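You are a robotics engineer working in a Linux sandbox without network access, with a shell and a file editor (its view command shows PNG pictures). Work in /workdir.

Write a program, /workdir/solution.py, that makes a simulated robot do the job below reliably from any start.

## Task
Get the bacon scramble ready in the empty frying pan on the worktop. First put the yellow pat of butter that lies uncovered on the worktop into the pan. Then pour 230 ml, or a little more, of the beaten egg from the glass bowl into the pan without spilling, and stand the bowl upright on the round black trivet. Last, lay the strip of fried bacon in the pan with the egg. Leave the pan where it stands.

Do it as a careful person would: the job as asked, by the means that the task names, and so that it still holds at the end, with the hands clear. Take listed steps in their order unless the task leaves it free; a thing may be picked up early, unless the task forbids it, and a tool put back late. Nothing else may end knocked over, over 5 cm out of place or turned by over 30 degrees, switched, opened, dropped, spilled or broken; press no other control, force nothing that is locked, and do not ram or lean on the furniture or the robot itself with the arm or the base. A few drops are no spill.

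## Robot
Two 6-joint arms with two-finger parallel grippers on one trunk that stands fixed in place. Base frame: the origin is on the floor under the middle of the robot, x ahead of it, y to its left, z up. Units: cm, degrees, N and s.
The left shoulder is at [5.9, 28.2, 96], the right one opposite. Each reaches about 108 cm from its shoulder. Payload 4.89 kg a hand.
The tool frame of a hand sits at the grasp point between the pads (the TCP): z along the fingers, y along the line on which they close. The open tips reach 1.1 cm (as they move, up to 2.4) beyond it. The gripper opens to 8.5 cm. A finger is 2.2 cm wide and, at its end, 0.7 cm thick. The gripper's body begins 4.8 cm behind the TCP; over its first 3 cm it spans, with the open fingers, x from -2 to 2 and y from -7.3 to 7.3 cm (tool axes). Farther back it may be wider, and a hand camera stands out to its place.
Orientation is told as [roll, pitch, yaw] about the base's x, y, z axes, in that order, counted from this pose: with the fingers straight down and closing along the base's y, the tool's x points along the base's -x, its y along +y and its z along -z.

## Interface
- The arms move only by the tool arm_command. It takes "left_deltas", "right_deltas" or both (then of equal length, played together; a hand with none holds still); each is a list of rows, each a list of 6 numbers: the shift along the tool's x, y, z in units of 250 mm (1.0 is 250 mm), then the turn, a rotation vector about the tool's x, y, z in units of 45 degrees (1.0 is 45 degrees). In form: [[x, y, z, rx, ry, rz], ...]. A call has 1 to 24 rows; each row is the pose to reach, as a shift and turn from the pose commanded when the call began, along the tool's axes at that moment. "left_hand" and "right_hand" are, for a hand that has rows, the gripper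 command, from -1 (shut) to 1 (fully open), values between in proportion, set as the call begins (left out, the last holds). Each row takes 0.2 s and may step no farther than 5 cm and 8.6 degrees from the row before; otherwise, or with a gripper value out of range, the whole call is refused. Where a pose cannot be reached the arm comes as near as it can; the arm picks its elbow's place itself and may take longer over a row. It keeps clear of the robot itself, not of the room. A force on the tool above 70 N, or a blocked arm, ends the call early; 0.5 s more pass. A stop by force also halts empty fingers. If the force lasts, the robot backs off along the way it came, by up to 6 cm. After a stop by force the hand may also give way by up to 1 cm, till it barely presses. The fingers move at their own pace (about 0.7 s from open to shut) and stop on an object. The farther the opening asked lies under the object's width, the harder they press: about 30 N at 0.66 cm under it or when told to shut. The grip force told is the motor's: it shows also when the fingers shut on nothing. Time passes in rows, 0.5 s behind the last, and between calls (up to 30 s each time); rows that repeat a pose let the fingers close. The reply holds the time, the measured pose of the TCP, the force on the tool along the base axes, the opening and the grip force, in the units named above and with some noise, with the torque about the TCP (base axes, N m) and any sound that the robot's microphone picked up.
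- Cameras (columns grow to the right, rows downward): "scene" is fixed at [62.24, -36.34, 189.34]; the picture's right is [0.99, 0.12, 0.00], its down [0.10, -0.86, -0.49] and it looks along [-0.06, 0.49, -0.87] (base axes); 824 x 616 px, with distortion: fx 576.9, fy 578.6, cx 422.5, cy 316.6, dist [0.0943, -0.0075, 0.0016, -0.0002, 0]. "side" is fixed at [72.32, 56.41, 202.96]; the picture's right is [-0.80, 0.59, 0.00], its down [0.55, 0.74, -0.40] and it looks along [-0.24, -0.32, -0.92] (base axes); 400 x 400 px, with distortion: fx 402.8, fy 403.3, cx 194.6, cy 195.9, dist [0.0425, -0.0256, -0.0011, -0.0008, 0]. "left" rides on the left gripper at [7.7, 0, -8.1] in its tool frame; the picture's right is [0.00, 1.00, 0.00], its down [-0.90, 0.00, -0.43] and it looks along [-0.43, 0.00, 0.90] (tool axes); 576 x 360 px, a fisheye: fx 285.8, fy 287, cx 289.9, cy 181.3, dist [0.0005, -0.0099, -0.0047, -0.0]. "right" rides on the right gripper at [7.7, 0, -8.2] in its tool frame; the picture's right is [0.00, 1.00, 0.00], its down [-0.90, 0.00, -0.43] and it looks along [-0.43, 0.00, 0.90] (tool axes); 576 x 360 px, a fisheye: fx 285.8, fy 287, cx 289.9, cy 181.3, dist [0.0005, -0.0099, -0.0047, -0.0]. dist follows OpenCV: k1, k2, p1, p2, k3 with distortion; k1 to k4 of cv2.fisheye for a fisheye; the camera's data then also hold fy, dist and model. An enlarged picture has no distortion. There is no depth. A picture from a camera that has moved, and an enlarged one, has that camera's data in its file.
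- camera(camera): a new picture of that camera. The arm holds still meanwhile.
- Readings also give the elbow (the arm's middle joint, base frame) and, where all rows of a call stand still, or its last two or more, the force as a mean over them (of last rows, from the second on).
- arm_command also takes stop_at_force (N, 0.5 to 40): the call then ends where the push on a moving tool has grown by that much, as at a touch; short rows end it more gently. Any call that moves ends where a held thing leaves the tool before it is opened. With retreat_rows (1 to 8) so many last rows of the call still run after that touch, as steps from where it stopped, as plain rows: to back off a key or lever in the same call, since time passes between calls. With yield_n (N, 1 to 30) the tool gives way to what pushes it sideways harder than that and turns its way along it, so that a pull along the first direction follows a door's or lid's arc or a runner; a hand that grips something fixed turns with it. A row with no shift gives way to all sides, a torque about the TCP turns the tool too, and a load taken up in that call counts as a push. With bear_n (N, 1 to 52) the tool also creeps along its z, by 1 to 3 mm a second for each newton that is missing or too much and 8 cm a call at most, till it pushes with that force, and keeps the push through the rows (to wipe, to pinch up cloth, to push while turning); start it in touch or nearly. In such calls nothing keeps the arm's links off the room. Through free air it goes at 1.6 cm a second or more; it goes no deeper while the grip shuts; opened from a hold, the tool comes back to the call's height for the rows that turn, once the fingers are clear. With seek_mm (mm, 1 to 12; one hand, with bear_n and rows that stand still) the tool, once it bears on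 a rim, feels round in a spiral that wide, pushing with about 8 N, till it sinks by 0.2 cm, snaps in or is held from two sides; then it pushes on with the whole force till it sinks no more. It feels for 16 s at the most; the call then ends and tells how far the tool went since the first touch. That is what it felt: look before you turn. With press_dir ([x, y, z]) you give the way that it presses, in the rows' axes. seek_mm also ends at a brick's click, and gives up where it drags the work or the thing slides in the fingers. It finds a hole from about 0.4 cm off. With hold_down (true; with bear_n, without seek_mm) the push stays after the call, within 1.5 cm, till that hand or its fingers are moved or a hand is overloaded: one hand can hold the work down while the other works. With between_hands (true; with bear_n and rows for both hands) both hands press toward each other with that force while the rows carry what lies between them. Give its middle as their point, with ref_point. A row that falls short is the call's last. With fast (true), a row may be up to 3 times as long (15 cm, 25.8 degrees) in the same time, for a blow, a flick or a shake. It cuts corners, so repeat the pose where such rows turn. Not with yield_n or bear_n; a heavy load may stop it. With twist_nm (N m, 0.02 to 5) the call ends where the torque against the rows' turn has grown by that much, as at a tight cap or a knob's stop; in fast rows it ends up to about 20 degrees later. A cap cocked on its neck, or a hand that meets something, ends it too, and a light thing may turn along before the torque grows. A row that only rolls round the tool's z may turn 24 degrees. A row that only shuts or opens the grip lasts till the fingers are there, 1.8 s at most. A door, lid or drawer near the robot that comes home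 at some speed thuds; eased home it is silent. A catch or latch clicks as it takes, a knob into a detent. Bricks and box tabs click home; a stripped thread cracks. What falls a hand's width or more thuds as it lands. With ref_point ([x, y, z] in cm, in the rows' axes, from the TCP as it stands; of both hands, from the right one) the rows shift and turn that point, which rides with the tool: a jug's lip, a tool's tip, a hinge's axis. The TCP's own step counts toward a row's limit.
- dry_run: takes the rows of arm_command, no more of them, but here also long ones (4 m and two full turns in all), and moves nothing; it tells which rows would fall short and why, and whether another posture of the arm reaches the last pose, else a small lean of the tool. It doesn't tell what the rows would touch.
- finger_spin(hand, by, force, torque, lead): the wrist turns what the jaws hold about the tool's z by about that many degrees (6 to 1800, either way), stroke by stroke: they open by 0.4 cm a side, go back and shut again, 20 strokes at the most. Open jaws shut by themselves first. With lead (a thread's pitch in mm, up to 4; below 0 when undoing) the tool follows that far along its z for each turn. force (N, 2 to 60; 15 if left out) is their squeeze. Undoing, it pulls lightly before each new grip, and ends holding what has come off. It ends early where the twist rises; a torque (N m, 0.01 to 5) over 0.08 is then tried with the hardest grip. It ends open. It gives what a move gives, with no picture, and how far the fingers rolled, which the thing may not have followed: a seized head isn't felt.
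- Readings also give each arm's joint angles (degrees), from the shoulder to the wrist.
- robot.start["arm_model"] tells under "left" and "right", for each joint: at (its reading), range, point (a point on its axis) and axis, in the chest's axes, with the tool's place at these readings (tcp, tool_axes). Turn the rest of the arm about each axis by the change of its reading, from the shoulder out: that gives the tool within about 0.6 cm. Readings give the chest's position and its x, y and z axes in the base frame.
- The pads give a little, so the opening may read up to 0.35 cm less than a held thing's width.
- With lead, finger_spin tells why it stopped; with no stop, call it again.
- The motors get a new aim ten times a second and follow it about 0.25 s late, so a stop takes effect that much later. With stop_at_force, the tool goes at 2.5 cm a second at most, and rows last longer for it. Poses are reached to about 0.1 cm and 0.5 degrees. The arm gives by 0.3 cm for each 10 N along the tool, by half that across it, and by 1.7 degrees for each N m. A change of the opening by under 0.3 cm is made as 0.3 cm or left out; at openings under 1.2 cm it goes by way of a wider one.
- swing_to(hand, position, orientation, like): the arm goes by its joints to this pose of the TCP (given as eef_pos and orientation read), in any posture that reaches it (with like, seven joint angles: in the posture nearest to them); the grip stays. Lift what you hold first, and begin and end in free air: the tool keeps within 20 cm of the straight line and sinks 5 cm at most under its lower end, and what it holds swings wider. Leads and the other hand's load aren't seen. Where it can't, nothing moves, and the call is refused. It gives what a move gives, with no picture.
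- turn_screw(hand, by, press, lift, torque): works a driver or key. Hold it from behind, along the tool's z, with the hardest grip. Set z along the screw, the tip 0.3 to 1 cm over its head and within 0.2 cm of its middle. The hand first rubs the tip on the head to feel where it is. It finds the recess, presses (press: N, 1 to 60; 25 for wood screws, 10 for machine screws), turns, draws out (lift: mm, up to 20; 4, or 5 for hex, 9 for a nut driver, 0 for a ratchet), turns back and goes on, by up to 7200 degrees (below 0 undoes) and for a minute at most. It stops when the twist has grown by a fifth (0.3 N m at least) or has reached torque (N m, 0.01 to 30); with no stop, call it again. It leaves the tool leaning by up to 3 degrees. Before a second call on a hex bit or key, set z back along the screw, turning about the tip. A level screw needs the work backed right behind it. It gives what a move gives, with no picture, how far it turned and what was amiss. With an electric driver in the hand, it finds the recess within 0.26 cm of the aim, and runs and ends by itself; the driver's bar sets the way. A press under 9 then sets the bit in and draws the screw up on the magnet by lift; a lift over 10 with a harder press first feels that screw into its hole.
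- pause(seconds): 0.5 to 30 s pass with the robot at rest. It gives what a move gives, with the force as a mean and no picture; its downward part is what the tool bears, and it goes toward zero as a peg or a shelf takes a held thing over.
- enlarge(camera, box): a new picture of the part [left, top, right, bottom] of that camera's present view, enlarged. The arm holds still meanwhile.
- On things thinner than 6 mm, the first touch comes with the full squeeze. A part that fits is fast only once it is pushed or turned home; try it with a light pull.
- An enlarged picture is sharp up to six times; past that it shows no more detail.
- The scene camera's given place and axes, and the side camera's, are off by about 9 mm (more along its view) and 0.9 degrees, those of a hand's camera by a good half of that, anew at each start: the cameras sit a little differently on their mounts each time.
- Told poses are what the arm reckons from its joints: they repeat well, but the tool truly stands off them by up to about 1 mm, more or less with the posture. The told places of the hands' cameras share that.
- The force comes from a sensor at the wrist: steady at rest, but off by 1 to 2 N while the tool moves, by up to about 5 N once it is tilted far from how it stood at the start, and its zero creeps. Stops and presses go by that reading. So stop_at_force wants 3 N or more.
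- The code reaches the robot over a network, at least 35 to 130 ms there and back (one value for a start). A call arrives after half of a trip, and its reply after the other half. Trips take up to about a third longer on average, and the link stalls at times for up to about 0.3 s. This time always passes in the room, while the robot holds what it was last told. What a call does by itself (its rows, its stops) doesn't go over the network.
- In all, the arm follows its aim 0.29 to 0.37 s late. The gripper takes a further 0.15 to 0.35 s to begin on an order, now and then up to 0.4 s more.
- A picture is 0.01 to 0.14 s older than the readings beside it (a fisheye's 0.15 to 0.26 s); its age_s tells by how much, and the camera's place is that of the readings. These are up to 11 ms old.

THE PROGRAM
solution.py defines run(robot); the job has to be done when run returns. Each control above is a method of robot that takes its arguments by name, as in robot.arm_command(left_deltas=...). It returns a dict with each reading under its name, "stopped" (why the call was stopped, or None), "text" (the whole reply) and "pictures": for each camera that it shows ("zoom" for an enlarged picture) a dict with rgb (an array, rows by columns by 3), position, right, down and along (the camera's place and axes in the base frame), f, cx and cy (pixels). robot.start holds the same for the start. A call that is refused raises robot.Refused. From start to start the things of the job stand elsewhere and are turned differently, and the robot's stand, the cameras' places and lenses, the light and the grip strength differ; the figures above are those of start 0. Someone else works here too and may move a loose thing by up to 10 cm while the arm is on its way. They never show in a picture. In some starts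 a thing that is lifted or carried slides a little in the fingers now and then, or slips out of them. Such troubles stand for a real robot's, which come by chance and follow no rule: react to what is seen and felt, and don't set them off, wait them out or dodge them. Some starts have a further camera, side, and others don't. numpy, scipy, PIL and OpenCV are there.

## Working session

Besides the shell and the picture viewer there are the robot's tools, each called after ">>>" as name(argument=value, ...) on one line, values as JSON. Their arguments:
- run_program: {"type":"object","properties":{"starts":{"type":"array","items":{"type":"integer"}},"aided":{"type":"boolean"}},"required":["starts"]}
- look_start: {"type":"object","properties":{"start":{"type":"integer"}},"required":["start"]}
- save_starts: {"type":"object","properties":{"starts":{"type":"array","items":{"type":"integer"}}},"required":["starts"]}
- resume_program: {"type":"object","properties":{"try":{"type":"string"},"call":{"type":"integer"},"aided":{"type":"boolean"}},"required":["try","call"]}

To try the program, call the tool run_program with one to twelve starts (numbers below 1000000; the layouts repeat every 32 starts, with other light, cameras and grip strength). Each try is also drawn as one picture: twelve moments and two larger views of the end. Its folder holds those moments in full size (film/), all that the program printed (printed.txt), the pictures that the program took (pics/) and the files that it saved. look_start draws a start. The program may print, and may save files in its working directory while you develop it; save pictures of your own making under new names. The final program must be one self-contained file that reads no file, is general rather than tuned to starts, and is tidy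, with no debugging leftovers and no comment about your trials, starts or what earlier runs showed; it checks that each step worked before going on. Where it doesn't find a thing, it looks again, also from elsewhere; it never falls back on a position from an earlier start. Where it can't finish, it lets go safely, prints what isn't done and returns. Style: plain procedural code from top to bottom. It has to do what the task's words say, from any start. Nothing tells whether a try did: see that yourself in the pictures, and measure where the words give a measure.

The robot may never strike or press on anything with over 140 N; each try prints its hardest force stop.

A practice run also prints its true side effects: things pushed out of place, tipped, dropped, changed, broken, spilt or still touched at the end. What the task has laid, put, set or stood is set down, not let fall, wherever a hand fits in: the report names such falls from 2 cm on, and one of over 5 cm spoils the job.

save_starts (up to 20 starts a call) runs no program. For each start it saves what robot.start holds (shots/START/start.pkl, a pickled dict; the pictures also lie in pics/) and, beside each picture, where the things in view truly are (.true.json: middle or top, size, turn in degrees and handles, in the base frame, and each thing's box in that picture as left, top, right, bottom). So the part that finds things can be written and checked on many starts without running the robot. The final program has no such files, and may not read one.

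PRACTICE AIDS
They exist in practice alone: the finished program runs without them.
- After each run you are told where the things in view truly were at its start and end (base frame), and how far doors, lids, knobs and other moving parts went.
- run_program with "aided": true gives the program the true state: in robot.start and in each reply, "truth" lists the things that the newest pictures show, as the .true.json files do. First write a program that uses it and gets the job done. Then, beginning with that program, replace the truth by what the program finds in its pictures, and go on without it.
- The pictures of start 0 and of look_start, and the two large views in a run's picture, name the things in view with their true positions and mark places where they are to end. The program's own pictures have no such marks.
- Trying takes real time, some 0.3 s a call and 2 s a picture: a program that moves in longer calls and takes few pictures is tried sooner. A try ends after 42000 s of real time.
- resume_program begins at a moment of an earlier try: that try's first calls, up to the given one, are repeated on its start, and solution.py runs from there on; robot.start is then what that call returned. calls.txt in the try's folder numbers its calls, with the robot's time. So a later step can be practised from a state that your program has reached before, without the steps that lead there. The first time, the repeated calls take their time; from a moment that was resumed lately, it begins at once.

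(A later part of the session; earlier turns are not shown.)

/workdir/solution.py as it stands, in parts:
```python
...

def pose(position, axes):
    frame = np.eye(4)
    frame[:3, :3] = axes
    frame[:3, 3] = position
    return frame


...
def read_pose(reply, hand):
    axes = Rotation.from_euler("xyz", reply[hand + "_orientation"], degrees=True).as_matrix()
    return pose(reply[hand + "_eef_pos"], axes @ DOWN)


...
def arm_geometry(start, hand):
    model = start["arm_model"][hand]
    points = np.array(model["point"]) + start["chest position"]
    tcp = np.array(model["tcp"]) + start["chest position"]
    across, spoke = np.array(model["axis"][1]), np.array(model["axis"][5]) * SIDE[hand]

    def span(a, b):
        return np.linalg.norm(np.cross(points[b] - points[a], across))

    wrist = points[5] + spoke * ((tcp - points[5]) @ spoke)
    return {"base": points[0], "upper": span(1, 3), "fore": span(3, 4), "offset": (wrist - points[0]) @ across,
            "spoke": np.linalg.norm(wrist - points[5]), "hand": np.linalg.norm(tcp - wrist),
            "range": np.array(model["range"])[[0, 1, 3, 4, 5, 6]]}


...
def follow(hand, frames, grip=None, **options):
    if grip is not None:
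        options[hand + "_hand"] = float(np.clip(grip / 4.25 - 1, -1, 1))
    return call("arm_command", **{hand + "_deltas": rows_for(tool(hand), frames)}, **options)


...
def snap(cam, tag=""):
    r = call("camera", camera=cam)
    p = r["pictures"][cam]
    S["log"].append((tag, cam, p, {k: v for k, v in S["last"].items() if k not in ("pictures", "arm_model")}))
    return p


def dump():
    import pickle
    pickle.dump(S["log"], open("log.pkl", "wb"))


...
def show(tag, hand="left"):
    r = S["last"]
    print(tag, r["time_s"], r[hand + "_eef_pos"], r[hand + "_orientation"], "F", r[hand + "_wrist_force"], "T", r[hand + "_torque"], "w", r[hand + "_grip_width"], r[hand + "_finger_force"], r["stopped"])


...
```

```bash
cd /workdir && cat > dev/main.py <<'EOF'
"""Bacon scramble: butter into the pan, egg poured in, bowl onto the trivet, bacon into the pan.

Lengths are in cm, angles in degrees and volumes in ml. A pose is a 4x4 frame in the base frame.
"""
import cv2
import numpy as np
from scipy import ndimage, optimize, signal
from scipy.spatial.transform import Rotation

EGG_WANTED = 230
EGG_ENOUGH, EGG_AIM = EGG_WANTED + 8, EGG_WANTED + 22

PAN_RADIUS, PAN_HEIGHT, PAN_FLOOR = 13.1, 4.8, 0.4
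TRIVET_RADIUS, TRIVET_HEIGHT = 9.0, 1.8
BUTTER, BACON = (3.3, 3.3, 1.4), (15.6, 3.4, 0.6)
BOWL_RADIUS, BOWL_HEIGHT = 7.7, 7.5
BOWL_LEVELS = np.array([0.55, 0.70, 1.25, 1.79, 2.55, 3.20, 3.95, 7.5])
BOWL_RADII = np.array([5.9, 6.01, 6.32, 6.61, 6.93, 7.05, 7.12, 7.3])
BOWL_OUTSIDE = np.array([[4.8, 0, 0], [6.2, 0, 0.5], [7.0, 0, 1.7], [7.5, 0, 3.2], [7.5, 0, 7.5]])
EGG_HEAD = 0.58  # how far the thick egg stands over the lip when it stops running

WORKTOP_MIDDLE, WORKTOP_HALF = (64, 5), (34, 62)
CAMERA_IN_TOOL, CAMERA_LEAN = np.array([7.7, 0.0, -8.1]), 25.5
DOWN = np.diag([-1.0, 1.0, -1.0])
UP = np.array([0.0, 0.0, 1.0])
SIDE = {"left": 1.0, "right": -1.0}
S = {}


# ---------------------------------------------------------------- geometry

def turn(vector):
    return Rotation.from_rotvec(np.asarray(vector, float), degrees=True).as_matrix()


def turn_vector(matrix):
    return Rotation.from_matrix(matrix).as_rotvec(degrees=True)


def heading(angle):
    return np.array([np.cos(np.radians(angle)), np.sin(np.radians(angle)), 0.0])


def bearing(vector):
    return float(np.degrees(np.arctan2(vector[1], vector[0])))


def wrap(angle):
    return (angle + 180.0) % 360.0 - 180.0


def apart(first, second):
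    return float(np.hypot(first[0] - second[0], first[1] - second[1]))


def over(point, height):
    """The point at that height above the worktop."""
    return np.array([point[0], point[1], S["top"] + height])


def pose(position, axes):
    frame = np.eye(4)
    frame[:3, :3] = axes
    frame[:3, 3] = position
    return frame


def shifted(frame, offset):
    return pose(frame[:3, 3] + offset, frame[:3, :3])


def placed(frame, points):
    return np.asarray(points) @ frame[:3, :3].T + frame[:3, 3]


def down_pose(position, yaw=0.0, pitch=0.0):
    return pose(position, turn(UP * yaw) @ turn([0, pitch, 0]) @ DOWN)


def yaw_of(frame):
    return wrap(bearing(frame[:3, 1]) - 90)


def ring(centre, radii, angles):
    outward = np.stack([np.cos(np.radians(angles)), np.sin(np.radians(angles)), 0 * angles], -1)
    return np.asarray(centre) + outward[:, None] * np.atleast_1d(radii)[None, :, None]


# ---------------------------------------------------------------- arms

def arm_geometry(start, hand):
    model = start["arm_model"][hand]
    points = np.array(model["point"]) + start["chest position"]
    tcp = np.array(model["tcp"]) + start["chest position"]
    across, spoke = np.array(model["axis"][1]), np.array(model["axis"][5]) * SIDE[hand]
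    upper, fore = (np.linalg.norm(np.cross(points[b] - points[a], across)) for a, b in ((1, 3), (3, 4)))
    wrist = points[5] + spoke * ((tcp - points[5]) @ spoke)
    return {"base": points[0], "upper": upper, "fore": fore, "offset": (wrist - points[0]) @ across,
            "spoke": np.linalg.norm(wrist - points[5]), "hand": np.linalg.norm(tcp - wrist),
            "range": np.array(model["range"])[[0, 1, 3, 4, 5, 6]]}


def joints_for(hand, frames):
    """The six joint angles for each pose, elbow up; not a number where it is out of reach."""
    arm, side = S["arms"][hand], SIDE[hand]
    x_axis, z_axis = frames[:, :3, 0], frames[:, :3, 2]
    wrist = frames[:, :3, 3] - arm["hand"] * z_axis - arm["base"]
    with np.errstate(invalid="ignore"):
        swing = np.arctan2(wrist[:, 1], wrist[:, 0]) - np.arcsin(arm["offset"] / np.hypot(wrist[:, 0], wrist[:, 1]))
        out = np.stack([np.cos(swing), np.sin(swing), 0 * swing], -1)
        across = np.cross(UP, out)
        spoke = np.cross(z_axis, across)
        spoke /= np.linalg.norm(spoke, axis=1, keepdims=True)
        end = wrist - arm["spoke"] * spoke
        reach, rise = (end * out).sum(1), end[:, 2]
        upper, fore = arm["upper"], arm["fore"]
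        elbow = np.arccos((reach ** 2 + rise ** 2 - upper ** 2 - fore ** 2) / (2 * upper * fore))
        shoulder = np.arctan2(reach, rise) - np.arctan2(fore * np.sin(elbow), upper + fore * np.cos(elbow))
        dip = np.arctan2(-spoke[:, 2], (spoke * out).sum(1))
        lean = np.arcsin((z_axis * across).sum(1))
        roll = np.arctan2((np.cross(-spoke, x_axis) * z_axis).sum(1), (-spoke * x_axis).sum(1))
    return np.degrees(np.stack([-side * swing, shoulder, elbow, shoulder + elbow - dip, np.pi / 2 + side * lean, -side * roll], -1))


def reachable(hand, frames):
    """Whether the arm holds all these poses with joint room to spare and its wrist below the wall cupboard."""
    frames = np.array(frames)
    arm, joints = S["arms"][hand], joints_for(hand, frames)
    twist = np.array([yaw_of(frame) for frame in frames]) + SIDE[hand] * joints[:, 0]
    wrist = frames[:, :3, 3] - arm["hand"] * frames[:, :3, 2]
    return bool(np.all((joints > arm["range"][:, 0] + 5) & (joints < arm["range"][:, 1] - 5))
                and np.all(joints[:, 2] > 20) and np.all(np.abs(twist) < 168)
                and np.all((wrist[:, 0] < 66) | (wrist[:, 2] < S["top"] + 45)))


def call(control, **arguments):
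    reply = getattr(S["robot"], control)(**arguments)
    S["last"].update(reply)
    return reply


def reading(name):
    return S["last"][S["hand"] + "_" + name]


def tool():
    return pose(reading("eef_pos"), Rotation.from_euler("xyz", reading("orientation"), degrees=True).as_matrix() @ DOWN)


def follow(frames, opening=None, **options):
    """Plays one row per pose; tells whether the call ran to its end."""
    steps = [np.linalg.inv(tool()) @ frame for frame in frames]
    options[S["hand"] + "_deltas"] = [np.append(step[:3, 3] / 25, turn_vector(step[:3, :3]) / 45).tolist() for step in steps]
    if opening is not None:
        options[S["hand"] + "_hand"] = float(np.clip(opening / 4.25 - 1, -1, 1))
    return not call("arm_command", **options)["stopped"]


def set_fingers(opening):
    follow([tool()], opening)


def straight_way(start, goal, shares):
    """Poses along the straight line, and the way's length; the yaw never winds through the back."""
    first, last = yaw_of(start), yaw_of(goal)
    level = turn(-UP * first) @ start[:3, :3]
    lean = turn_vector(turn(-UP * last) @ goal[:3, :3] @ level.T)
    shift = goal[:3, 3] - start[:3, 3]
    frames = [pose(start[:3, 3] + s * shift, turn(UP * (first + s * (last - first))) @ turn(s * lean) @ level) for s in shares]
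    return frames, max(np.linalg.norm(shift), (abs(last - first) + np.linalg.norm(lean)) / 1.7)


def move(goal, pace=3.0, opening=None, **options):
    """Eases to the pose at that mean pace per row; tells whether it got there without a stop."""
    size = straight_way(tool(), goal, [])[1]
    legs = max(1, int(np.ceil(size / pace / 23)))
    share = np.linspace(0, 1, int(np.clip(np.ceil(size / legs / pace + 0.5), 2, 24)) + 1)[1:]
    for target in straight_way(tool(), goal, np.arange(1, legs + 1) / legs)[0]:
        if not follow(straight_way(tool(), target, share * share * (3 - 2 * share))[0], opening, **options):
            return False
    return True


def feel_down(depth, force=4):
    """Lowers the hand slowly by up to that much; tells whether it touched."""
    return not move(shifted(tool(), -UP * depth), pace=0.2, stop_at_force=force)


def rise(height=14.0):
    if tool()[2, 3] < S["top"] + height - 1:
        move(pose(over(tool()[:3, 3], height), tool()[:3, :3]), pace=2.0)


def park():
    rise()
    move(down_pose(over((32, 52 * SIDE[S["hand"]]), 34)), opening=8.5)


def use(hand):
    """Makes this the working hand, with the other one out of the way and the camera calibrated."""
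    if hand != S["hand"]:
        park()
        S["hand"] = hand
    if hand not in S["mount"]:
        calibrate()


# ---------------------------------------------------------------- cameras

def camera_axes(view):
    return np.array([view["right"], view["down"], view["along"]]).T


def project(view, points):
    local = (np.asarray(points, float) - view["position"]) @ camera_axes(view)
    k = view.get("dist", np.zeros(5))
    if view.get("model") == "fisheye":
        radius = np.hypot(local[..., 0], local[..., 1]) + 1e-9
        angle = np.arctan2(radius, local[..., 2])
        square = np.minimum(angle, 1.4) ** 2
        scale = angle * (1 + square * (k[0] + square * (k[1] + square * (k[2] + square * k[3])))) / radius
        u, v = local[..., 0] * scale, local[..., 1] * scale
    else:
        depth = np.maximum(local[..., 2], 1e-3)
        x, y = local[..., 0] / depth, local[..., 1] / depth
        square = np.minimum(x * x + y * y, 1.5)
        scale = 1 + square * (k[0] + square * (k[1] + square * k[4]))
        u = x * scale + 2 * k[2] * x * y + k[3] * (square + 2 * x * x)
        v = y * scale + 2 * k[3] * x * y + k[2] * (square + 2 * y * y)
    return np.stack([view["f"] * u + view["cx"], view.get("fy", view["f"]) * v + view["cy"]], -1)


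def sample(view, image, points):
    pixels = project(view, points).astype(np.float32)
    return cv2.remap(image, pixels[..., 0], pixels[..., 1], cv2.INTER_LINEAR, borderValue=0)


def on_level(view, directions, height):
    """Where rays, given in the camera's axes, meet that height."""
    directions = directions @ camera_axes(view).T
    return view["position"] + directions * (height - view["position"][2]) / directions[:, 2:]


def rays_to(view, points):
    return (points - view["position"]) @ camera_axes(view)


def remounted(view, mount):
    axes = camera_axes(view)
    right, down, along = (axes @ turn(mount[:3])).T
    return {**view, "position": view["position"] + axes @ mount[3:], "right": right, "down": down, "along": along}


def look():
    call("pause", seconds=0.5)
    picture = call("camera", camera=S["hand"])["pictures"][S["hand"]]
    return remounted(picture, S["mount"].get(S["hand"], np.zeros(6)))


def camera_pose(eye, yaw, pitch):
    frame = down_pose(eye, yaw, pitch)
    return shifted(frame, -frame[:3, :3] @ CAMERA_IN_TOOL)


def looking_pose(eye, target, yaw):
    """The tool's pose that shows the target a little above the picture's middle, clear of the fingers."""
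    ahead = np.degrees(np.arctan2((target - eye) @ heading(yaw), eye[2] - target[2]))
    return camera_pose(eye, yaw, CAMERA_LEAN - 8 - ahead)


def look_down_at(target, height, offsets=((0, 0, 0),), yaws=(0,)):
    """Pictures from above the target, as nearly overhead as an arm can get."""
    for back in (0, 4, 8, 13, 20):
        for hand in sorted(SIDE, key=lambda name: name != S["hand"]):
            eye = over(target, height) + back * heading(bearing(S["arms"][hand]["base"] - target))
            for yaw in (*yaws, -60 * SIDE[hand], 60 * SIDE[hand]):
                frames = [looking_pose(eye + offset, target, yaw) for offset in offsets]
                if reachable(hand, frames):
                    use(hand)
                    rise()
                    return [look_from(frame) for frame in frames]
    return []


def look_from(frame, opening=8.5):
    move(frame, opening=opening)
    return look()


def blur(image, sigma):
    return cv2.GaussianBlur(image, (0, 0), sigma)


def level_grid(centre, half, step, height):
    ticks = [middle + np.arange(-size, size + step / 2, step) for middle, size in zip(centre, np.broadcast_to(half, 2))]
    x, y = np.meshgrid(*ticks, indexing="ij")
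    return np.stack([x, y, np.full_like(x, height)], -1)


def robust_fit(misfit, guess, scale):
    guess = optimize.least_squares(misfit, guess, loss="soft_l1", f_scale=2 * scale).x
    return optimize.least_squares(misfit, guess, loss="cauchy", f_scale=scale)


# ---------------------------------------------------------------- calibration on the worktop's grain

def grain_matches(first, second, search):
    """Rows and columns of patches of the first map, and of the same patches in the second."""
    size, found = 18, []
    reach = size + search
    for row in range(reach, first.shape[0] - reach, 24):
        for column in range(reach, first.shape[1] - reach, 24):
            patch = first[row - size:row + size + 1, column - size:column + size + 1]
            if min(patch[:size].std(), patch[size:].std(), patch[:, :size].std(), patch[:, size:].std()) < 3:
                continue
            window = second[row - reach:row + reach + 1, column - reach:column + reach + 1]
            score = cv2.matchTemplate(window, patch, cv2.TM_CCOEFF_NORMED)
            _, best, _, (u, v) = cv2.minMaxLoc(score)
            if best > 0.7 and 0 < u < 2 * search and 0 < v < 2 * search:
                du = (score[v, u + 1] - score[v, u - 1]) / (4 * best - 2 * (score[v, u + 1] + score[v, u - 1]) + 1e-9)
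                dv = (score[v + 1, u] - score[v - 1, u]) / (4 * best - 2 * (score[v + 1, u] + score[v - 1, u]) + 1e-9)
                found.append([[row, column, 0], [row + v + dv - search, column + u + du - search, 0]])
    return np.array(found).reshape(-1, 2, 3)


def grain_pairs(views, centre, height, search):
    """For each two views, their rays to the same specks of the worktop."""
    step = 0.12
    grid = level_grid(centre, 24, step, height)
    maps = [sample(view, view["rgb"].mean(2, dtype=np.float32), grid) for view in views]
    maps = [blur(flat, 1.0) - blur(flat, 5.0) for flat in maps]
    pairs = []
    for a in range(len(views)):
        for b in range(a):
            ends = grid[0, 0] + grain_matches(maps[a], maps[b], search) * step
            pairs.append((a, rays_to(views[a], ends[:, 0]), b, rays_to(views[b], ends[:, 1])))
    return pairs


def pair_gaps(pairs, views, height):
    return np.concatenate([(on_level(views[a], first, height) - on_level(views[b], second, height))[:, :2].ravel()
                           for a, first, b, second in pairs])


def calibrate():
    """Finds how the working hand's camera sits on its mount, and the worktop's height."""
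    side, pictures = SIDE[S["hand"]], []
    for forward in (0, 5):
        for x, y, height, yaw, pitch in ((52, 35, 31, -20, 20), (56, 16, 29, -80, -10), (56, 0, 29, 80, 10), (48, -15, 29, 0, 0)):
            pictures.append(look_from(camera_pose(over((x + forward, y * side), height), yaw * side, pitch)))
        guess = np.append(np.zeros(6), S["top"])
        for search in (25, 5):
            pairs = grain_pairs([remounted(p, guess[:6]) for p in pictures], (52, 10 * side), guess[6], search)
            fit = robust_fit(lambda v: np.append(v[:6] * 0.05, pair_gaps(pairs, [remounted(p, v[:6]) for p in pictures], v[6])), guess, 0.03)
            guess = fit.x
        if len(fit.fun) > 200 and np.median(np.abs(fit.fun)) < 0.04:
            if not S["mount"]:
                S["top"] = guess[6]
            S["mount"][S["hand"]] = guess[:6]
            S["survey"] += [remounted(p, guess[:6]) for p in pictures]
            return
    raise RuntimeError("the hand's camera can't be calibrated")


def aligned(pictures, centre):
    """The views, each nudged till the worktop's grain agrees between them."""
    def nudged(values):
        return [remounted(p, v) for p, v in zip(pictures, values.reshape(-1, 6))]

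    def misfit(values):
        moved = nudged(values)
        lifted = sum(m["position"][2] - p["position"][2] for m, p in zip(moved, pictures))
        return np.concatenate([values * 0.1, [lifted * 10], pair_gaps(pairs, moved, S["top"])])

    views = pictures
    for search in (8, 3):
        pairs = grain_pairs(views, centre, S["top"], search)
        views = nudged(robust_fit(misfit, np.zeros(6 * len(pictures)), 0.02).x)
    return views


# ---------------------------------------------------------------- spotting things in a picture

def chart(view, centre, half, step, height):
    """The picture as a map of one level above the worktop, in colours that make the worktop's grey 1."""
    grid = level_grid(centre, half, step, S["top"] + height)
    rgb = sample(view, view["rgb"], grid).astype(np.float32)
    light = rgb.mean(2)
    plain = (light > 25) & (np.ptp(rgb, axis=2) < 0.3 * light)
    return grid, rgb / (rgb[plain].mean(0) if plain.sum() > 100 else 100)


def edge_field(colour, step):
    """Edge directions as complex numbers of doubled angle, of length 1 at most."""
    shade = blur(np.log(colour.mean(2) + 0.15), 0.1 / step)
    slope = (cv2.Sobel(shade, -1, 0, 1) + 1j * cv2.Sobel(shade, -1, 1, 0)) / (8 * step)
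    return slope ** 2 / (np.abs(slope) ** 2 + 0.04)


def offsets_within(size, step):
    ticks = np.arange(-int(size / step), int(size / step) + 1) * step
    return ticks[:, None] + 1j * ticks


def disc_mean(image, step, radius):
    disc = np.abs(offsets_within(radius, step)) <= radius
    return signal.fftconvolve(image, disc / disc.sum(), "same")


def rim_score(field, step, inner, outer):
    offset = offsets_within(outer, step)
    band = (np.abs(offset) >= inner) & (np.abs(offset) <= outer)
    return signal.fftconvolve(field, band * np.exp(-2j * np.angle(offset)) / band.sum(), "same").real


def yellow_share(colour):
    return (colour[..., :2].min(2) - colour[..., 2]) / (colour.max(2) + 0.1)


def peak(grid, score, angle=0.0):
    best = np.unravel_index(np.argmax(score), score.shape)
    return {"score": float(score[best]), "at": grid[best], "angle": float(np.broadcast_to(angle, score.shape)[best])}


def best_blob(grid, mask, step, rate):
    found = {"score": 0.0, "at": grid[0, 0], "angle": 0.0}
    for outline in cv2.findContours(mask.astype(np.uint8), cv2.RETR_EXTERNAL, cv2.CHAIN_APPROX_NONE)[0]:
        area = cv2.contourArea(outline) * step ** 2
        if area > 4:
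            (column, row), sides, angle = cv2.minAreaRect(outline)
            score = rate(area, min(sides) * step, max(sides) * step)
            if score > found["score"]:
                found = {"score": float(score), "at": grid[0, 0] + [row * step, column * step, 0], "angle": -angle}
    return found


def spot_pan(view, centre, half, step, hidden=False):
    """A wide ring with a smooth, dark or yellow inside; only the ring counts while the hand hides the rest."""
    grid, colour = chart(view, centre, half, step, PAN_HEIGHT)
    field = edge_field(colour, step)
    score = rim_score(field, step, PAN_RADIUS - 0.45, PAN_RADIUS + 0.05)
    if not hidden:
        score *= np.clip(2.0 - 3.0 * disc_mean(np.abs(field), step, PAN_RADIUS - 2), 0, 1)
        score *= np.clip(3.3 - 1.7 * disc_mean(colour[..., 2], step, PAN_RADIUS - 2), 0, 1)
    return peak(grid, score)


def spot_trivet(view, centre, half, step, hidden=False):
    """A ring with parallel bars in it; only the ring counts while the bowl hides the rest."""
    grid, colour = chart(view, centre, half, step, TRIVET_HEIGHT)
    field = edge_field(colour, step)
    score = rim_score(field, step, TRIVET_RADIUS - 1.0, TRIVET_RADIUS + 0.1)
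    if not hidden:
        score = np.sqrt(np.maximum(score, 0) * np.abs(disc_mean(field, step, TRIVET_RADIUS - 1.5)))
    return peak(grid, score)


def spot_bowl(view, centre, half, step):
    """The round, deep yellow patch of the egg, far smaller than the pan."""
    grid, colour = chart(view, centre, half, step, 3.0)
    mask = ndimage.binary_opening(yellow_share(blur(colour, 0.2 / step)) > 0.45, iterations=int(0.9 / step))
    return best_blob(grid, mask, step, lambda area, short, long:
                     min(area / 100, 1, (210 / area) ** 3) * area / (np.pi / 4 * long ** 2))


def spot_butter(view, centre, half, step):
    """A small, pale yellow square."""
    grid, colour = chart(view, centre, half, step, BUTTER[2])
    colour = blur(colour, 0.08 / step)
    red, green, blue = np.moveaxis(colour, 2, 0)
    yellow = (yellow_share(colour) > 0.1) & (red - green < green - blue) & (green > 0.8)
    mask = ndimage.binary_opening(yellow, np.ones((3, 3)), iterations=max(1, int(0.3 / step)))
    return best_blob(grid, mask, step, lambda area, short, long:
                     area / (short * long) * np.exp(-abs(np.log(short / BUTTER[0])) - abs(np.log(long / BUTTER[1]))))


def spot_bacon(view, centre, half, step):
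    """A red strip with nothing red round it."""
    grid, colour = chart(view, centre, half, step, BACON[2])
    red, green, blue = np.moveaxis(blur(colour, 0.1 / step), 2, 0)
    redness = np.clip((red - green - 0.3 * np.maximum(green - blue, 0) - 0.05) / 0.12, 0, 1)
    scores, angles = [], np.arange(0, 180, 10)
    for angle in angles:
        offset = offsets_within(12, step) * np.exp(-1j * np.radians(angle))
        along, across = np.abs(offset.real), np.abs(offset.imag)
        strip = (along < BACON[0] / 2 - 0.8) & (across < 1.1)
        around = ((along > BACON[0] / 2 + 0.7) | (across > 2.3)) & (along < BACON[0] / 2 + 3) & (across < 4.5)
        scores.append(signal.fftconvolve(redness, strip / strip.sum() - 2.5 * around / around.sum(), "same"))
    found = peak(grid, np.max(scores, 0), angles[np.argmax(scores, 0)])
    for _ in range(2):
        points = (grid[redness > 0.5] - found["at"]) @ turn(UP * found["angle"])
        points = points[(np.abs(points[:, 0]) < BACON[0] / 2 + 2) & (np.abs(points[:, 1]) < 2.6)]
        waist = points[np.abs(points[:, 0]) < 2.0]
        if found["score"] > 0.3 and len(waist) > 10:
            middle = [np.percentile(points[:, 0], [1, 99]).mean(), np.percentile(waist[:, 1], [3, 97]).mean(), 0]
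            found["at"] = found["at"] + turn(UP * found["angle"]) @ middle
            found["angle"] += np.degrees(np.arctan(np.polyfit(points[:, 0], points[:, 1], 1)[0]))
    return found


# How each thing is spotted, the score that counts as sure, and the camera's height and yaws for a close look.
THINGS = {"pan": (spot_pan, 0.35, 30, (0,)), "trivet": (spot_trivet, 0.35, 28, (0,)), "bowl": (spot_bowl, 0.7, 24, (-150, 0)),
          "butter": (spot_butter, 0.65, 24, (0,)), "bacon": (spot_bacon, 0.5, 24, (0,))}


def hints(name):
    """Places worth a close look: where the thing was last seen, then what ever new views of the worktop suggest."""
    def suggested(views):
        found = [THINGS[name][0](view, WORKTOP_MIDDLE, WORKTOP_HALF, 0.25) for view in views]
        return [f["at"] for f in sorted(found, key=lambda f: -f["score"]) if f["score"] > THINGS[name][1] / 2]

    yield from [S["seen"][name]["at"]] if name in S["seen"] else suggested(S["survey"])[:2]
    for x, y, yaw in ((48, 5, 0), (50, 35, 20), (46, -25, -20), (56, 15, -40), (44, -5, 30)):
        use("left" if y > -20 else "right")
        rise()
        hand_view = look_from(camera_pose(over((x, y), 38), yaw, 0), opening=0.5)
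        yield from suggested([hand_view, call("camera", camera="scene")["pictures"]["scene"]])


def find(name):
    """Where the thing is now, from a close look down at it."""
    spot, sure, height, yaws = THINGS[name]
    for place in hints(name):
        for glance in range(3):
            for view in look_down_at(place, height + 2 * glance, [heading(120 * glance) * 3 * min(glance, 1)], yaws):
                found = spot(view, place, 24, 0.125)
                centred = apart(found["at"], place) < 3.5
                if found["score"] > sure and centred:
                    S["seen"][name] = found
                    return found
                if found["score"] > sure / 2:
                    place = found["at"]
    S["seen"].pop(name, None)
    raise RuntimeError(f"the {name} can't be found")


def moved_by(name):
    """How far the thing under the hand is from where it was found; its new place is noted as a hint."""
    spot, sure = THINGS[name][:2]
    found = spot(look(), S["seen"][name]["at"], 18, 0.125)
    return apart(found["at"], S["seen"][name]["at"]) if found["score"] > sure / 3 else np.inf


def still_under_hand(name):
    """Whether the pan or trivet that the hand carries something to is still in its place."""
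    found = THINGS[name][0](look(), S["seen"][name]["at"], 26, 0.125, hidden=True)
    return apart(found["at"], S["seen"][name]["at"]) < 1.5


def free_spot():
    """The middle of the widest patch of bare worktop between the arms, or None if it is too small."""
    step, middle = 0.2, over((54, 0), 0)
    for view in look_down_at(middle, 38):
        grid, colour = chart(view, middle, (18, 24), step, 0)
        field = edge_field(colour, step)
        rough = blur(np.abs(field), 0.7 / step)
        lined = np.abs(disc_mean(field, step, 1.5))
        tinted = np.ptp(blur(colour, 0.4 / step), axis=2)
        room = ndimage.distance_transform_edt(np.pad((rough > 0.5 * np.median(rough)) & (lined < 0.45) & (tinted < 0.2), 1))
        found = peak(grid, room[1:-1, 1:-1] * step)
        if found["score"] > 8.5:
            return found["at"]
    return None


# ---------------------------------------------------------------- room for the hand

def obstacles(but):
    """The other things as upright cylinders: middle, radius and the height of the top."""
    cylinders = []
    for name, thing in S["seen"].items():
        if name == but:
            continue
        if name == "bacon":
            cylinders += [(thing["at"] + heading(thing["angle"]) * s, BACON[1] / 2, S["top"] + BACON[2]) for s in range(-6, 7, 2)]
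        elif name == "bowl":
            cylinders.append((thing["at"], BOWL_RADIUS, foot_of_bowl(thing["at"])[2] + BOWL_HEIGHT))
        else:
            radius, height = {"pan": (PAN_RADIUS, PAN_HEIGHT), "trivet": (TRIVET_RADIUS, TRIVET_HEIGHT), "butter": (2.2, BUTTER[2])}[name]
            cylinders.append((thing["at"], radius, S["top"] + height))
    return cylinders


def clearance(frame, opening, cylinders):
    """The least gap, up to 3, between these cylinders and the fingers, gripper body and camera at that pose."""
    parts = ((0, 1.1, opening / 2 + 0.8, -2.4), (0, 2.0, opening / 2 + 2.6, 1.2), (0, 2.0, 6.9, 4.2), (7.7, 2.5, 2.5, 5.0))
    gaps = [3.0]
    for middle, radius, top in cylinders:
        x, y, _ = (np.append(middle[:2], frame[2, 3]) - frame[:3, 3]) @ frame[:3, :3]
        gaps += [np.hypot(max(abs(x - ahead) - half_x, 0), max(abs(y) - half_y, 0)) - radius
                 for ahead, half_x, half_y, height in parts if frame[2, 3] + height < top]
    return min(gaps)


def height_to_pass(start, goal, reach, but):
    """The height above the worktop of the tallest thing within that reach of the straight way."""
    way = np.linspace(start[:2], goal[:2], 40)
    return max([top - S["top"] for middle, radius, top in obstacles(but)
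                if np.linalg.norm(way - middle[:2], axis=1).min() < radius + reach] + [0.0])


# ---------------------------------------------------------------- butter and bacon

# Finger opening on the way down, widest and narrowest opening at which it is felt, the step between, and its turns of symmetry.
SOFT = {"butter": (4.7, 3.42, 3.0, 0.03, 90), "bacon": (4.7, 3.5, 2.0, 0.06, 180)}


def soft_grasps(name, thing, cylinders):
    """Reachable poses for the left hand to take the thing, the roomiest first."""
    yaws = [wrap(thing["angle"] + extra) for extra in range(0, 360, SOFT[name][4])]
    frames = [down_pose(over(thing["at"], 2.5), yaw) for yaw in sorted(yaws, key=abs) if abs(yaw) < 140]
    frames = [frame for frame in frames if reachable("left", [frame, shifted(frame, UP * 11)])]
    return sorted(frames, key=lambda frame: -min(clearance(frame, SOFT[name][0], cylinders), 1.5))


def pinch_gently(name):
    """Narrows the fingers step by step till they just hold. Each step starts wider, as small changes are left out."""
    _, widest, narrowest, step, _ = SOFT[name]
    for opening in np.arange(widest, narrowest, -step):
        set_fingers(opening + 0.36)
        set_fingers(opening)
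        if np.mean([call("pause", seconds=0.5)[S["hand"] + "_finger_force"] for _ in range(3)]) > 1.4:
            return True
    return False


def take_soft(name, thing):
    """Picks the thing off the worktop; gives how far its underside is below the TCP, or None if that failed."""
    frames = soft_grasps(name, thing, obstacles(name))
    if not frames:
        raise RuntimeError(f"the {name} is out of reach")
    frame = frames[0]
    use("left")
    move(shifted(frame, UP * 11), opening=SOFT[name][0])
    move(shifted(frame, UP * 4), pace=2.0)
    if moved_by(name) > 0.8:
        return None
    move(shifted(frame, UP * 1.0), pace=1.0)
    if not feel_down(2.2) or tool()[2, 3] > frame[2, 3] + 0.1:
        return None
    surface = tool()[2, 3] - 2.1
    move(pose([frame[0, 3], frame[1, 3], surface + 2.5], frame[:3, :3]), pace=0.2)
    if not pinch_gently(name):
        set_fingers(SOFT[name][0])
        return None
    S["holding"] = name
    return tool()[2, 3] - surface


def let_go():
    set_fingers(4.7)
    S["holding"] = None
    rise()


def move_soft(name, thing, goal, yaw, onto=None):
    """Carries the thing so that its underside comes to the goal, unless what it goes onto has been moved."""
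    hang = take_soft(name, thing)
    if hang is None:
        return
    origin = tool()
    end = down_pose(goal + UP * hang, yaw)
    height = height_to_pass(thing["at"], goal, 9.5 if name == "bacon" else 4.5, name) + 1.5 + hang
    way = [pose(over(frame[:3, 3], height), frame[:3, :3]) for frame in (origin, end)]
    held = move(way[0], pace=1.0) and move(way[1], pace=2.0)
    if held and onto and not still_under_hand(onto):
        end, goal = origin, thing["at"]
        held = move(way[0], pace=2.0)
    if held and move(shifted(end, UP * 1.0), pace=1.0):
        feel_down(tool()[2, 3] - end[2, 3])
        thing["at"] = goal
    let_go()


def lay_in_pan(name, offset, height):
    """Lays the thing in the pan, that far from its middle, and looks whether it lies there."""
    for attempt in range(8):
        pan = find("pan")["at"]
        thing = find(name)
        if apart(thing["at"], pan) < PAN_RADIUS - 3:
            return
        if attempt < 7:
            move_soft(name, thing, over(pan + offset, height), 0, onto="pan")
    raise RuntimeError(f"the {name} didn't get into the pan")


def put_butter_in_pan():
    find("bowl")
    find("trivet")
    find("bacon")
    lay_in_pan("butter", heading(90) * 6, PAN_FLOOR + 0.1)
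    del S["seen"]["butter"]


def lay_bacon_in_pan():
    lay_in_pan("bacon", heading(-90) * 2, PAN_FLOOR + 1.1)


def clear_bacon_from(trivet):
    """Moves the bacon aside if the bowl on the trivet would leave the hand no room to take it."""
    bowl = [(trivet, BOWL_RADIUS, S["top"] + TRIVET_HEIGHT + BOWL_HEIGHT)]
    for _ in range(3):
        if apart(S["seen"]["bacon"]["at"], trivet) > 30:
            return
        bacon = find("bacon")
        frames = soft_grasps("bacon", bacon, bowl)
        spot = free_spot() if frames and clearance(frames[0], SOFT["bacon"][0], bowl) < 1.0 else None
        if spot is None:
            return
        move_soft("bacon", bacon, over(spot, 0.1), (bearing(spot - trivet) + 90) % 180 - 90)


# ---------------------------------------------------------------- the egg in the bowl

def egg_volume(level):
    heights = np.linspace(BOWL_LEVELS[0], level, 200)
    return np.mean(np.pi * np.interp(heights, BOWL_LEVELS, BOWL_RADII) ** 2) * (level - BOWL_LEVELS[0])


def tilt_keeping(volume):
    """The tilt at which just that much stays in the bowl."""
    tilts = np.radians(np.arange(78.0, 14.0, -1))[:, None]
    heights = np.arange(BOWL_LEVELS[0], BOWL_HEIGHT, 0.01)
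    radii = np.interp(heights, BOWL_LEVELS, BOWL_RADII)
    shore = np.clip(((heights - BOWL_HEIGHT) / np.tan(tilts) + BOWL_RADII[-1] - EGG_HEAD / np.sin(tilts)) / radii, -1, 1)
    kept = (radii ** 2 * (np.arccos(shore) - shore * np.sqrt(1 - shore ** 2))).sum(1) * 0.01
    return float(np.degrees(np.interp(volume, kept, tilts[:, 0])))


def egg_edge(view, centre, radius, span):
    """Rays to the edge of the egg's surface, sought within that span of a circle."""
    lines = ring(centre, radius + np.linspace(-span - 0.4, span + 0.4, int(100 * span) + 41), np.arange(0, 360, 2))
    rgb = view["rgb"].astype(np.float32)
    yellow = sample(view, rgb[..., :2].mean(2) - rgb[..., 2], lines)
    inside = sample(view, np.ones(rgb.shape[:2], np.float32), lines).min(1) > 0.99
    found = []
    for line, values in zip(lines[inside], yellow[inside]):
        inner = np.median(values[:20])
        first = np.argmax(values < 0.3 * inner)
        if inner > 40 and 20 <= first <= len(values) - 12:
            middle = (np.median(values[first - 14:first - 7]) + np.median(values[first + 5:first + 12])) / 2
            k = first + 4 - np.argmax(values[first + 4::-1] > middle)
            if values[k] > middle >= values[k + 1]:
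                found.append(line[k] + (line[k + 1] - line[k]) * (values[k] - middle) / (values[k] - values[k + 1]))
    return rays_to(view, np.array(found).reshape(-1, 3))


def foot_of_bowl(place):
    on_trivet = "trivet" in S["seen"] and apart(place, S["seen"]["trivet"]["at"]) < TRIVET_RADIUS
    return over(place, TRIVET_HEIGHT if on_trivet else 0)


def gauge_bowl():
    """The bowl's foot and the egg's level in it, from the parallax of the egg's edge against the worktop."""
    for attempt in range(4):
        place = find("bowl")["at"]
        offsets = [heading(angle + 20 * attempt) * 7 for angle in (60, -60, 180)]
        views = look_down_at(place, THINGS["bowl"][2], offsets, THINGS["bowl"][3])
        if not views:
            break
        views = aligned(views, place)
        disc = np.append(place, 6.8)
        for span in (1.6, 0.5, 0.3):
            edges = [(view, egg_edge(view, disc[:3], disc[3], span)) for view in views]
            if min(len(edge) for _, edge in edges) < 70:
                break
            fit = robust_fit(lambda d: np.concatenate([np.linalg.norm(on_level(view, edge, d[2]) - d[:3], axis=1) - d[3]
                                                       for view, edge in edges]), disc, 0.02)
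            disc = fit.x
        else:
            foot = foot_of_bowl(disc)
            level = disc[2] - foot[2]
            if np.median(np.abs(fit.fun)) < 0.05 and abs(disc[3] - np.interp(level, BOWL_LEVELS, BOWL_RADII)) < 0.15:
                S["seen"]["bowl"]["at"] = disc[:3]
                return foot, level
    raise RuntimeError("the egg's level in the bowl can't be measured")


# ---------------------------------------------------------------- handling the bowl

def bowl_pose(foot, lip, tilt=0.0):
    """The bowl's frame: its x points to the pouring lip, opposite the fingers."""
    return pose(foot, turn(UP * lip) @ turn([0, tilt, 0]))


def rim_grip(level):
    """The tool in the bowl's frame: astride the wall, as deep as keeps the fingertips out of the egg."""
    height = max(level + 2.55, 5.4)
    return pose([-6.7 - 0.095 * height, 0, height], turn([0, -5.5, 0]) @ turn(UP * 90) @ DOWN)


def pouring_pose(pan, lip, tilt):
    """The bowl's frame with the lip over the pan's middle; it sinks a little once it is tilted."""
    outline = placed(bowl_pose([0, 0, 0], lip, tilt), BOWL_OUTSIDE)
    lowest = over(pan + heading(lip) * 1.5, PAN_HEIGHT + np.interp(tilt, [0, 20], [2.6, 1.3]))
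    return bowl_pose(lowest - [outline[-1, 0], outline[-1, 1], outline[:, 2].min()], lip, tilt)


def standing_poses(foot, lip):
    return [bowl_pose(foot, lip), bowl_pose(over(foot, 8), lip)]


def plan_carry(foot, level, goal_poses):
    """A hand, with lip headings for taking the bowl and for the goal, or None if neither hand reaches both."""
    grip = rim_grip(level)
    for hand, liked in (("left", -70), ("right", 0)):
        lips = sorted(range(-120, 61, 10), key=lambda lip: abs(lip - liked))
        takes = [lip for lip in lips if reachable(hand, np.array(standing_poses(foot, lip)) @ grip)
                 and clearance(bowl_pose(foot, lip) @ grip, 4.0, obstacles("bowl")) > 0.7]
        ends = [lip for lip in lips if reachable(hand, np.array(goal_poses(lip)) @ grip)]
        if takes and ends:
            return hand, takes[0], ends[0]
    return None


def rim_drop():
    """How far the glass's dark rim shows below where the present grip should have it."""
    view = look()
    shade = blur(np.log(view["rgb"].mean(2, dtype=np.float32) + 10), 1.0)
    bowl = tool() @ np.linalg.inv(S["grip"])
    drops, best = np.arange(-1.0, 3.5, 0.05), (0.0, 0.0)
    for drop in drops:
        for aside in (-0.2, 0, 0.2):
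            rim = placed(bowl, ring([0, aside, 7.3 - drop], 7.5, np.arange(-160, -39, 2.5))[:, 0])
            sideways = np.cross(np.gradient(rim, axis=0), rim - view["position"])
            sideways /= np.linalg.norm(sideways, axis=1, keepdims=True)
            band = sample(view, shade, rim[:, None] + sideways[:, None] * np.array([-0.32, -0.09, 0, 0.09, 0.32])[:, None])
            best = max(best, (np.mean(np.tanh(np.minimum(band[:, 0], band[:, 4]) - band[:, 1:4].mean(1))), drop))
    return best[1] if best[0] > 0.12 else 0.0


def note_slide():
    """Follows the bowl's sliding in the fingers, so that later poses allow for it."""
    drop = rim_drop() - S["rim_zero"]
    if abs(drop) > 0.35:
        S["grip"] = shifted(S["grip"], UP * drop)
        S["slid"] += drop


def still_held():
    if reading("grip_width") < 0.12:
        S["holding"] = None
    return S["holding"] is not None


def carry(bowl, pace=2.0):
    """Takes the held bowl to that pose; tells whether it got there in the fingers."""
    arrived = still_held() and move(bowl @ S["grip"], pace)
    if still_held():
        note_slide()
    return arrived and still_held()


def take_bowl(hand, foot, level, lip):
    """Pinches the wall and lifts the bowl clear of its neighbours; tells whether it is held."""
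    use(hand)
    S.update(grip=rim_grip(level), slid=0.0)
    frame = bowl_pose(foot, lip) @ S["grip"]
    move(pose(over(frame[:3, 3], 15), frame[:3, :3]), opening=4.0)
    move(shifted(frame, UP * (BOWL_HEIGHT + 3.4 - S["grip"][2, 3])), pace=2.0)
    if moved_by("bowl") > 2.0 or not move(frame, pace=0.5, stop_at_force=8):
        return False
    set_fingers(0)
    S["rim_zero"] = np.clip(rim_drop(), -0.3, 0.3)
    if not 0.25 < reading("grip_width") < 0.9:
        set_fingers(4.0)
        return False
    S["holding"] = "bowl"
    return carry(bowl_pose(over(foot, 8), lip), pace=0.8)


def stand_bowl(foot, lip):
    """Lowers the held bowl till the support takes its weight, and lets go."""
    if carry(bowl_pose(foot + UP * 2.0, lip), pace=1.0):
        S["seen"]["bowl"]["at"] = foot
    if still_held():
        feel_down(4.5)
    let_go()


def tilt_bowl(pan, lip, first, last, rows):
    return follow([pouring_pose(pan, lip, tilt) @ S["grip"] for tilt in np.linspace(first, last, rows + 1)[1:]])


def pour_once(foot, level, pan, tilt):
    """Pours down to that tilt and puts the bowl back; tells whether the pour took place."""
    plan = plan_carry(foot, level, lambda lip: [pouring_pose(pan, lip, t) for t in np.linspace(0, tilt, 6)])
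    if plan is None:
        raise RuntimeError("no hand reaches both the bowl and the pan")
    hand, take, lip = plan
    ready = take_bowl(hand, foot, level, take) and S["slid"] < 0.9
    ready = ready and carry(pouring_pose(pan, lip, 0)) and S["slid"] < 0.9 and still_under_hand("pan")
    if ready:
        brim = min(tilt_keeping(egg_volume(level)) - 8, tilt - 5)
        ready = tilt_bowl(pan, lip, 0, brim, int(brim / 2.5) + 2) and tilt_bowl(pan, lip, brim, tilt, 24)
        if ready:
            call("pause", seconds=4)
        reached = np.degrees(np.arccos(min((tool() @ np.linalg.inv(S["grip"]))[2, 2], 1)))
        if still_held():
            note_slide()
            tilt_bowl(pan, lip, reached, 0, 20)
            note_slide()
    if still_held():
        carry(bowl_pose(over(foot, 8), take))
    stand_bowl(foot, take)
    return ready


def pour_egg():
    """Pours to the tilt that leaves the right rest, measures the rest, and tops up where it falls short."""
    foot, level = gauge_bowl()
    full, extra = egg_volume(level), 0.0
    for _ in range(8):
        pan = find("pan")["at"]
        tilt = min(tilt_keeping(full - EGG_AIM) + extra, 78)
        done = pour_once(foot, level, pan, tilt)
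        foot, level = gauge_bowl()
        poured = full - egg_volume(level)
        print(f"Egg poured: {poured:.0f} ml of {full:.0f} ml")
        if poured >= EGG_ENOUGH:
            return
        if done:
            extra = tilt - tilt_keeping(egg_volume(level))
    raise RuntimeError("too little egg got into the pan")


def carry_bowl_to(foot, level, goal, onto=None):
    """Stands the bowl at the goal, or back if what it goes onto has been moved; False if no hand reaches."""
    plan = plan_carry(foot, level, lambda lip: standing_poses(goal, lip))
    if plan is None:
        return False
    hand, take, lip = plan
    held = take_bowl(hand, foot, level, take) and S["slid"] < 1.5
    if held:
        for share in (0.5, 1.0):
            held = held and carry(bowl_pose(over(foot + share * (goal - foot), 8), take + share * (lip - take)))
        if held and (onto is None or still_under_hand(onto)):
            foot, take = goal, lip
        elif still_held():
            carry(bowl_pose(over(foot, 8), take))
    stand_bowl(foot, take)
    return True


def stand_bowl_on_trivet():
    clear_bacon_from(find("trivet")["at"])
    for attempt in range(7):
        if attempt and apart(S["seen"]["bowl"]["at"], S["seen"]["trivet"]["at"]) > TRIVET_RADIUS:
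            find("trivet")
        trivet = over(S["seen"]["trivet"]["at"], TRIVET_HEIGHT)
        foot, level = gauge_bowl()
        if apart(foot, trivet) < 2.5:
            return
        if attempt < 6 and not carry_bowl_to(foot, level, trivet, onto="trivet"):
            halfway = free_spot()
            if halfway is None or not carry_bowl_to(foot, level, halfway):
                break
    raise RuntimeError("the bowl didn't get onto the trivet")


# ---------------------------------------------------------------- the job

def put_down_safely():
    """Sets down whatever is still held, upright and where the hand is."""
    if S["holding"] == "bowl":
        bowl = tool() @ np.linalg.inv(S["grip"])
        move(bowl_pose(over(bowl[:3, 3], 8), bearing(bowl[:3, 1]) - 90) @ S["grip"], pace=1.5)
        carry(bowl_pose(over(S["seen"]["bowl"]["at"], 8), bearing(bowl[:3, 1]) - 90))
    if S["holding"]:
        feel_down(9.0)
        let_go()


def run(robot):
    start = robot.start
    S.update(robot=robot, last=dict(start), arms={hand: arm_geometry(start, hand) for hand in SIDE}, hand="right",
             top=91.0, mount={}, seen={}, holding=None, survey=[start["pictures"][camera] for camera in ("scene", "left", "right")])
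    steps = [("put the butter in the pan", put_butter_in_pan), ("pour the egg", pour_egg),
             ("stand the bowl on the trivet", stand_bowl_on_trivet), ("lay the bacon in the pan", lay_bacon_in_pan)]
    try:
        use("left")
        while steps:
            steps[0][1]()
            print("Done:", steps.pop(0)[0])
    except (RuntimeError, robot.Refused) as trouble:
        print(f"Stopped, as {trouble}. Not done:", "; ".join(text for text, _ in steps))
        put_down_safely()
    park()
EOF
cat > dev/hook.py <<'EOF'


# ================================================================ development hook
import pickle as _pk, traceback as _tb
_LOG = []
def _tr(name):
    for t in S["last"].get("truth", []):
        if name in t["name"] and "top" not in t and ("pan" not in name): return np.array(t["centre"])
        if name == "pan" and t["name"] == "pan": return np.array(t["top"])
def _p(*a):
    _LOG.append("%.0f " % S["last"]["time_s"] + " ".join(np.array2string(np.asarray(x), precision=2, suppress_small=True) if isinstance(x, (float, np.ndarray, np.floating)) else str(x) for x in a))
def _wrapf(name, fmt):
    f = globals()[name]
    def g(*a, **k):
        r = f(*a, **k)
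        try: fmt(r, *a, **k)
        except Exception as e: _p("fmt", name, e)
        return r
    globals()[name] = g
def _err(name, at):
    t = _tr(name)
    return "" if t is None else np.asarray(at)[:2] - t[:2]
_VIEWS = []
_wrapf("look", lambda r: _VIEWS.append(({k: v for k, v in r.items()}, [f.name for f in _tb.extract_stack()[-8:-2] if f.name not in ("g", "<listcomp>", "<lambda>")], tool(), S.get("grip"), S["last"].get("truth"), {n: t["at"].copy() for n, t in S["seen"].items()}, S["top"], S["last"]["time_s"])))
_wrapf("calibrate", lambda r: _p("calib", S["hand"], S["mount"][S["hand"]], S["top"]))
_wrapf("find", lambda r, n: _p("find", n, r["at"][:2], "s", r["score"], "a", round(r["angle"]), "err", _err(n, r["at"]), "#%d" % (len(_VIEWS) - 1)))
_wrapf("moved_by", lambda r, n: _p("moved_by", n, r, "#%d" % (len(_VIEWS) - 1)))
_wrapf("still_under_hand", lambda r, n: _p("under", n, r, "#%d" % (len(_VIEWS) - 1)))
_wrapf("gauge_bowl", lambda r: _p("gauge", r[0], r[1], round(egg_volume(r[1])), "err", _err("bowl", r[0])))
_wrapf("pinch_gently", lambda r, n: _p("pinch", n, r, reading("grip_width"), reading("finger_force")))
_wrapf("feel_down", lambda r, *a, **k: _p("feel", r, tool()[2, 3], reading("wrist_force")[2]))
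_wrapf("plan_carry", lambda r, *a: _p("plan", r))
_wrapf("pour_once", lambda r, f, l, p, t: _p("poured", r, "tilt", t))
_wrapf("free_spot", lambda r: _p("free", r))
def _slide(r):
    t = _tr("bowl"); B = tool() @ np.linalg.inv(S["grip"])
    if S["slid"] or (t is not None and abs((B[:3, :3].T @ (t - B[:3, 3]))[2] - 3.75) > 0.35):
        _p("slid", S["slid"], "resid", "" if t is None else B[:3, :3].T @ (t - B[:3, 3]) - [0, 0, 3.75], "#%d" % (len(_VIEWS) - 1))
_wrapf("note_slide", _slide)
def _fol(r, frames, opening=None, **k):
    e = np.linalg.norm(tool()[:3, 3] - frames[-1][:3, 3])
    if (not r and "stop_at_force" not in k) or (r and e > 0.6) or (not r and "left the tool" in S["last"]["stopped"]): _p("STOP", S["holding"], str(S["last"]["stopped"])[:60], tool()[:3, 3], "off", e, "w", reading("grip_width"))
_wrapf("follow", _fol)
_run = run
def run(robot):
    try:
        _run(robot)
    finally:
        open("trace.txt", "w").write("\n".join(_LOG) + "\n")
        for v in _VIEWS: v[0]["rgb"] = cv2.imencode(".png", v[0]["rgb"])[1]
        _pk.dump(_VIEWS, open("views.pkl", "wb"))
EOF
cat dev/main.py dev/hook.py > solution.py && python3 -c "import solution"
```

```text
(no output)
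```

>>> run_program(starts=[0], aided=true)

```text
start 0: the program ran to its end; ended at 795 s after 512 calls; force stops 0; side effects: none; picture: runs/008_start0/film.png
truly, at the start (base frame, cm): pat of butter middle [58.0, 0.0, 91.7]; pan top [63.3, 37.9, 91.4], turned 121.0 degrees; glass mixing bowl middle [78.0, 10.0, 94.8], turned -90.0 degrees; frying pan middle [58.4, 46.1, 95.2], turned 121.0 degrees; trivet top [52.3, -18.6, 92.8], turned 87.0 degrees; strip of fried bacon middle [51.6, 8.8, 91.3], turned -47.0 degrees; trivet middle [52.3, -18.6, 91.9], turned 87.0 degrees
truly, at the end (base frame, cm): pat of butter middle [63.3, 43.6, 92.1]; pan top [63.2, 38.2, 91.4], turned 121.0 degrees; glass mixing bowl middle [73.1, 18.8, 94.8], turned -91.0 degrees; frying pan middle [58.3, 46.4, 95.2], turned 121.0 degrees; trivet top [52.3, -18.6, 92.8], turned 87.0 degrees; strip of fried bacon middle [51.6, 8.8, 91.3], turned -47.0 degrees
truly, parts that move: toaster browning dial turns from 0 (shut) to 250 (open) degrees: 100 at the start, 100 to 100 on the way, 100 at the end; top drawer slides from 0 (shut) to 630 (open) mm: 0 at the start, 0 to 0 on the way, 0 at the end; egg carton lid turns from 0 (shut) to 150 (open) degrees: -0 at the start, -0 to -0 on the way, -0 at the end; toaster cancel button slides from 0 (shut) to 2 (open) mm: -0 at the start, -0 to -0 on the way, -0 at the end; toaster lever slides from 0 (shut) to 76 (open) mm: -0 at the start, -0 to -0 on the way, -0 at the end; second drawer slides from 0 (shut) to 630 (open) mm: 0 at the start, 0 to 0 on the way, 0 at the end; range oven dial turns from 0 (shut) to 260 (open) degrees: 0 at the start, 0 to 0 on the way, 0 at the end
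Done: put the butter in the pan
Egg poured: 1 ml of 372 ml
Egg poured: 251 ml of 372 ml
Done: pour the egg
Stopped, as the bowl didn't get onto the trivet. Not done: stand the bowl on the trivet; lay the bacon in the pan
```

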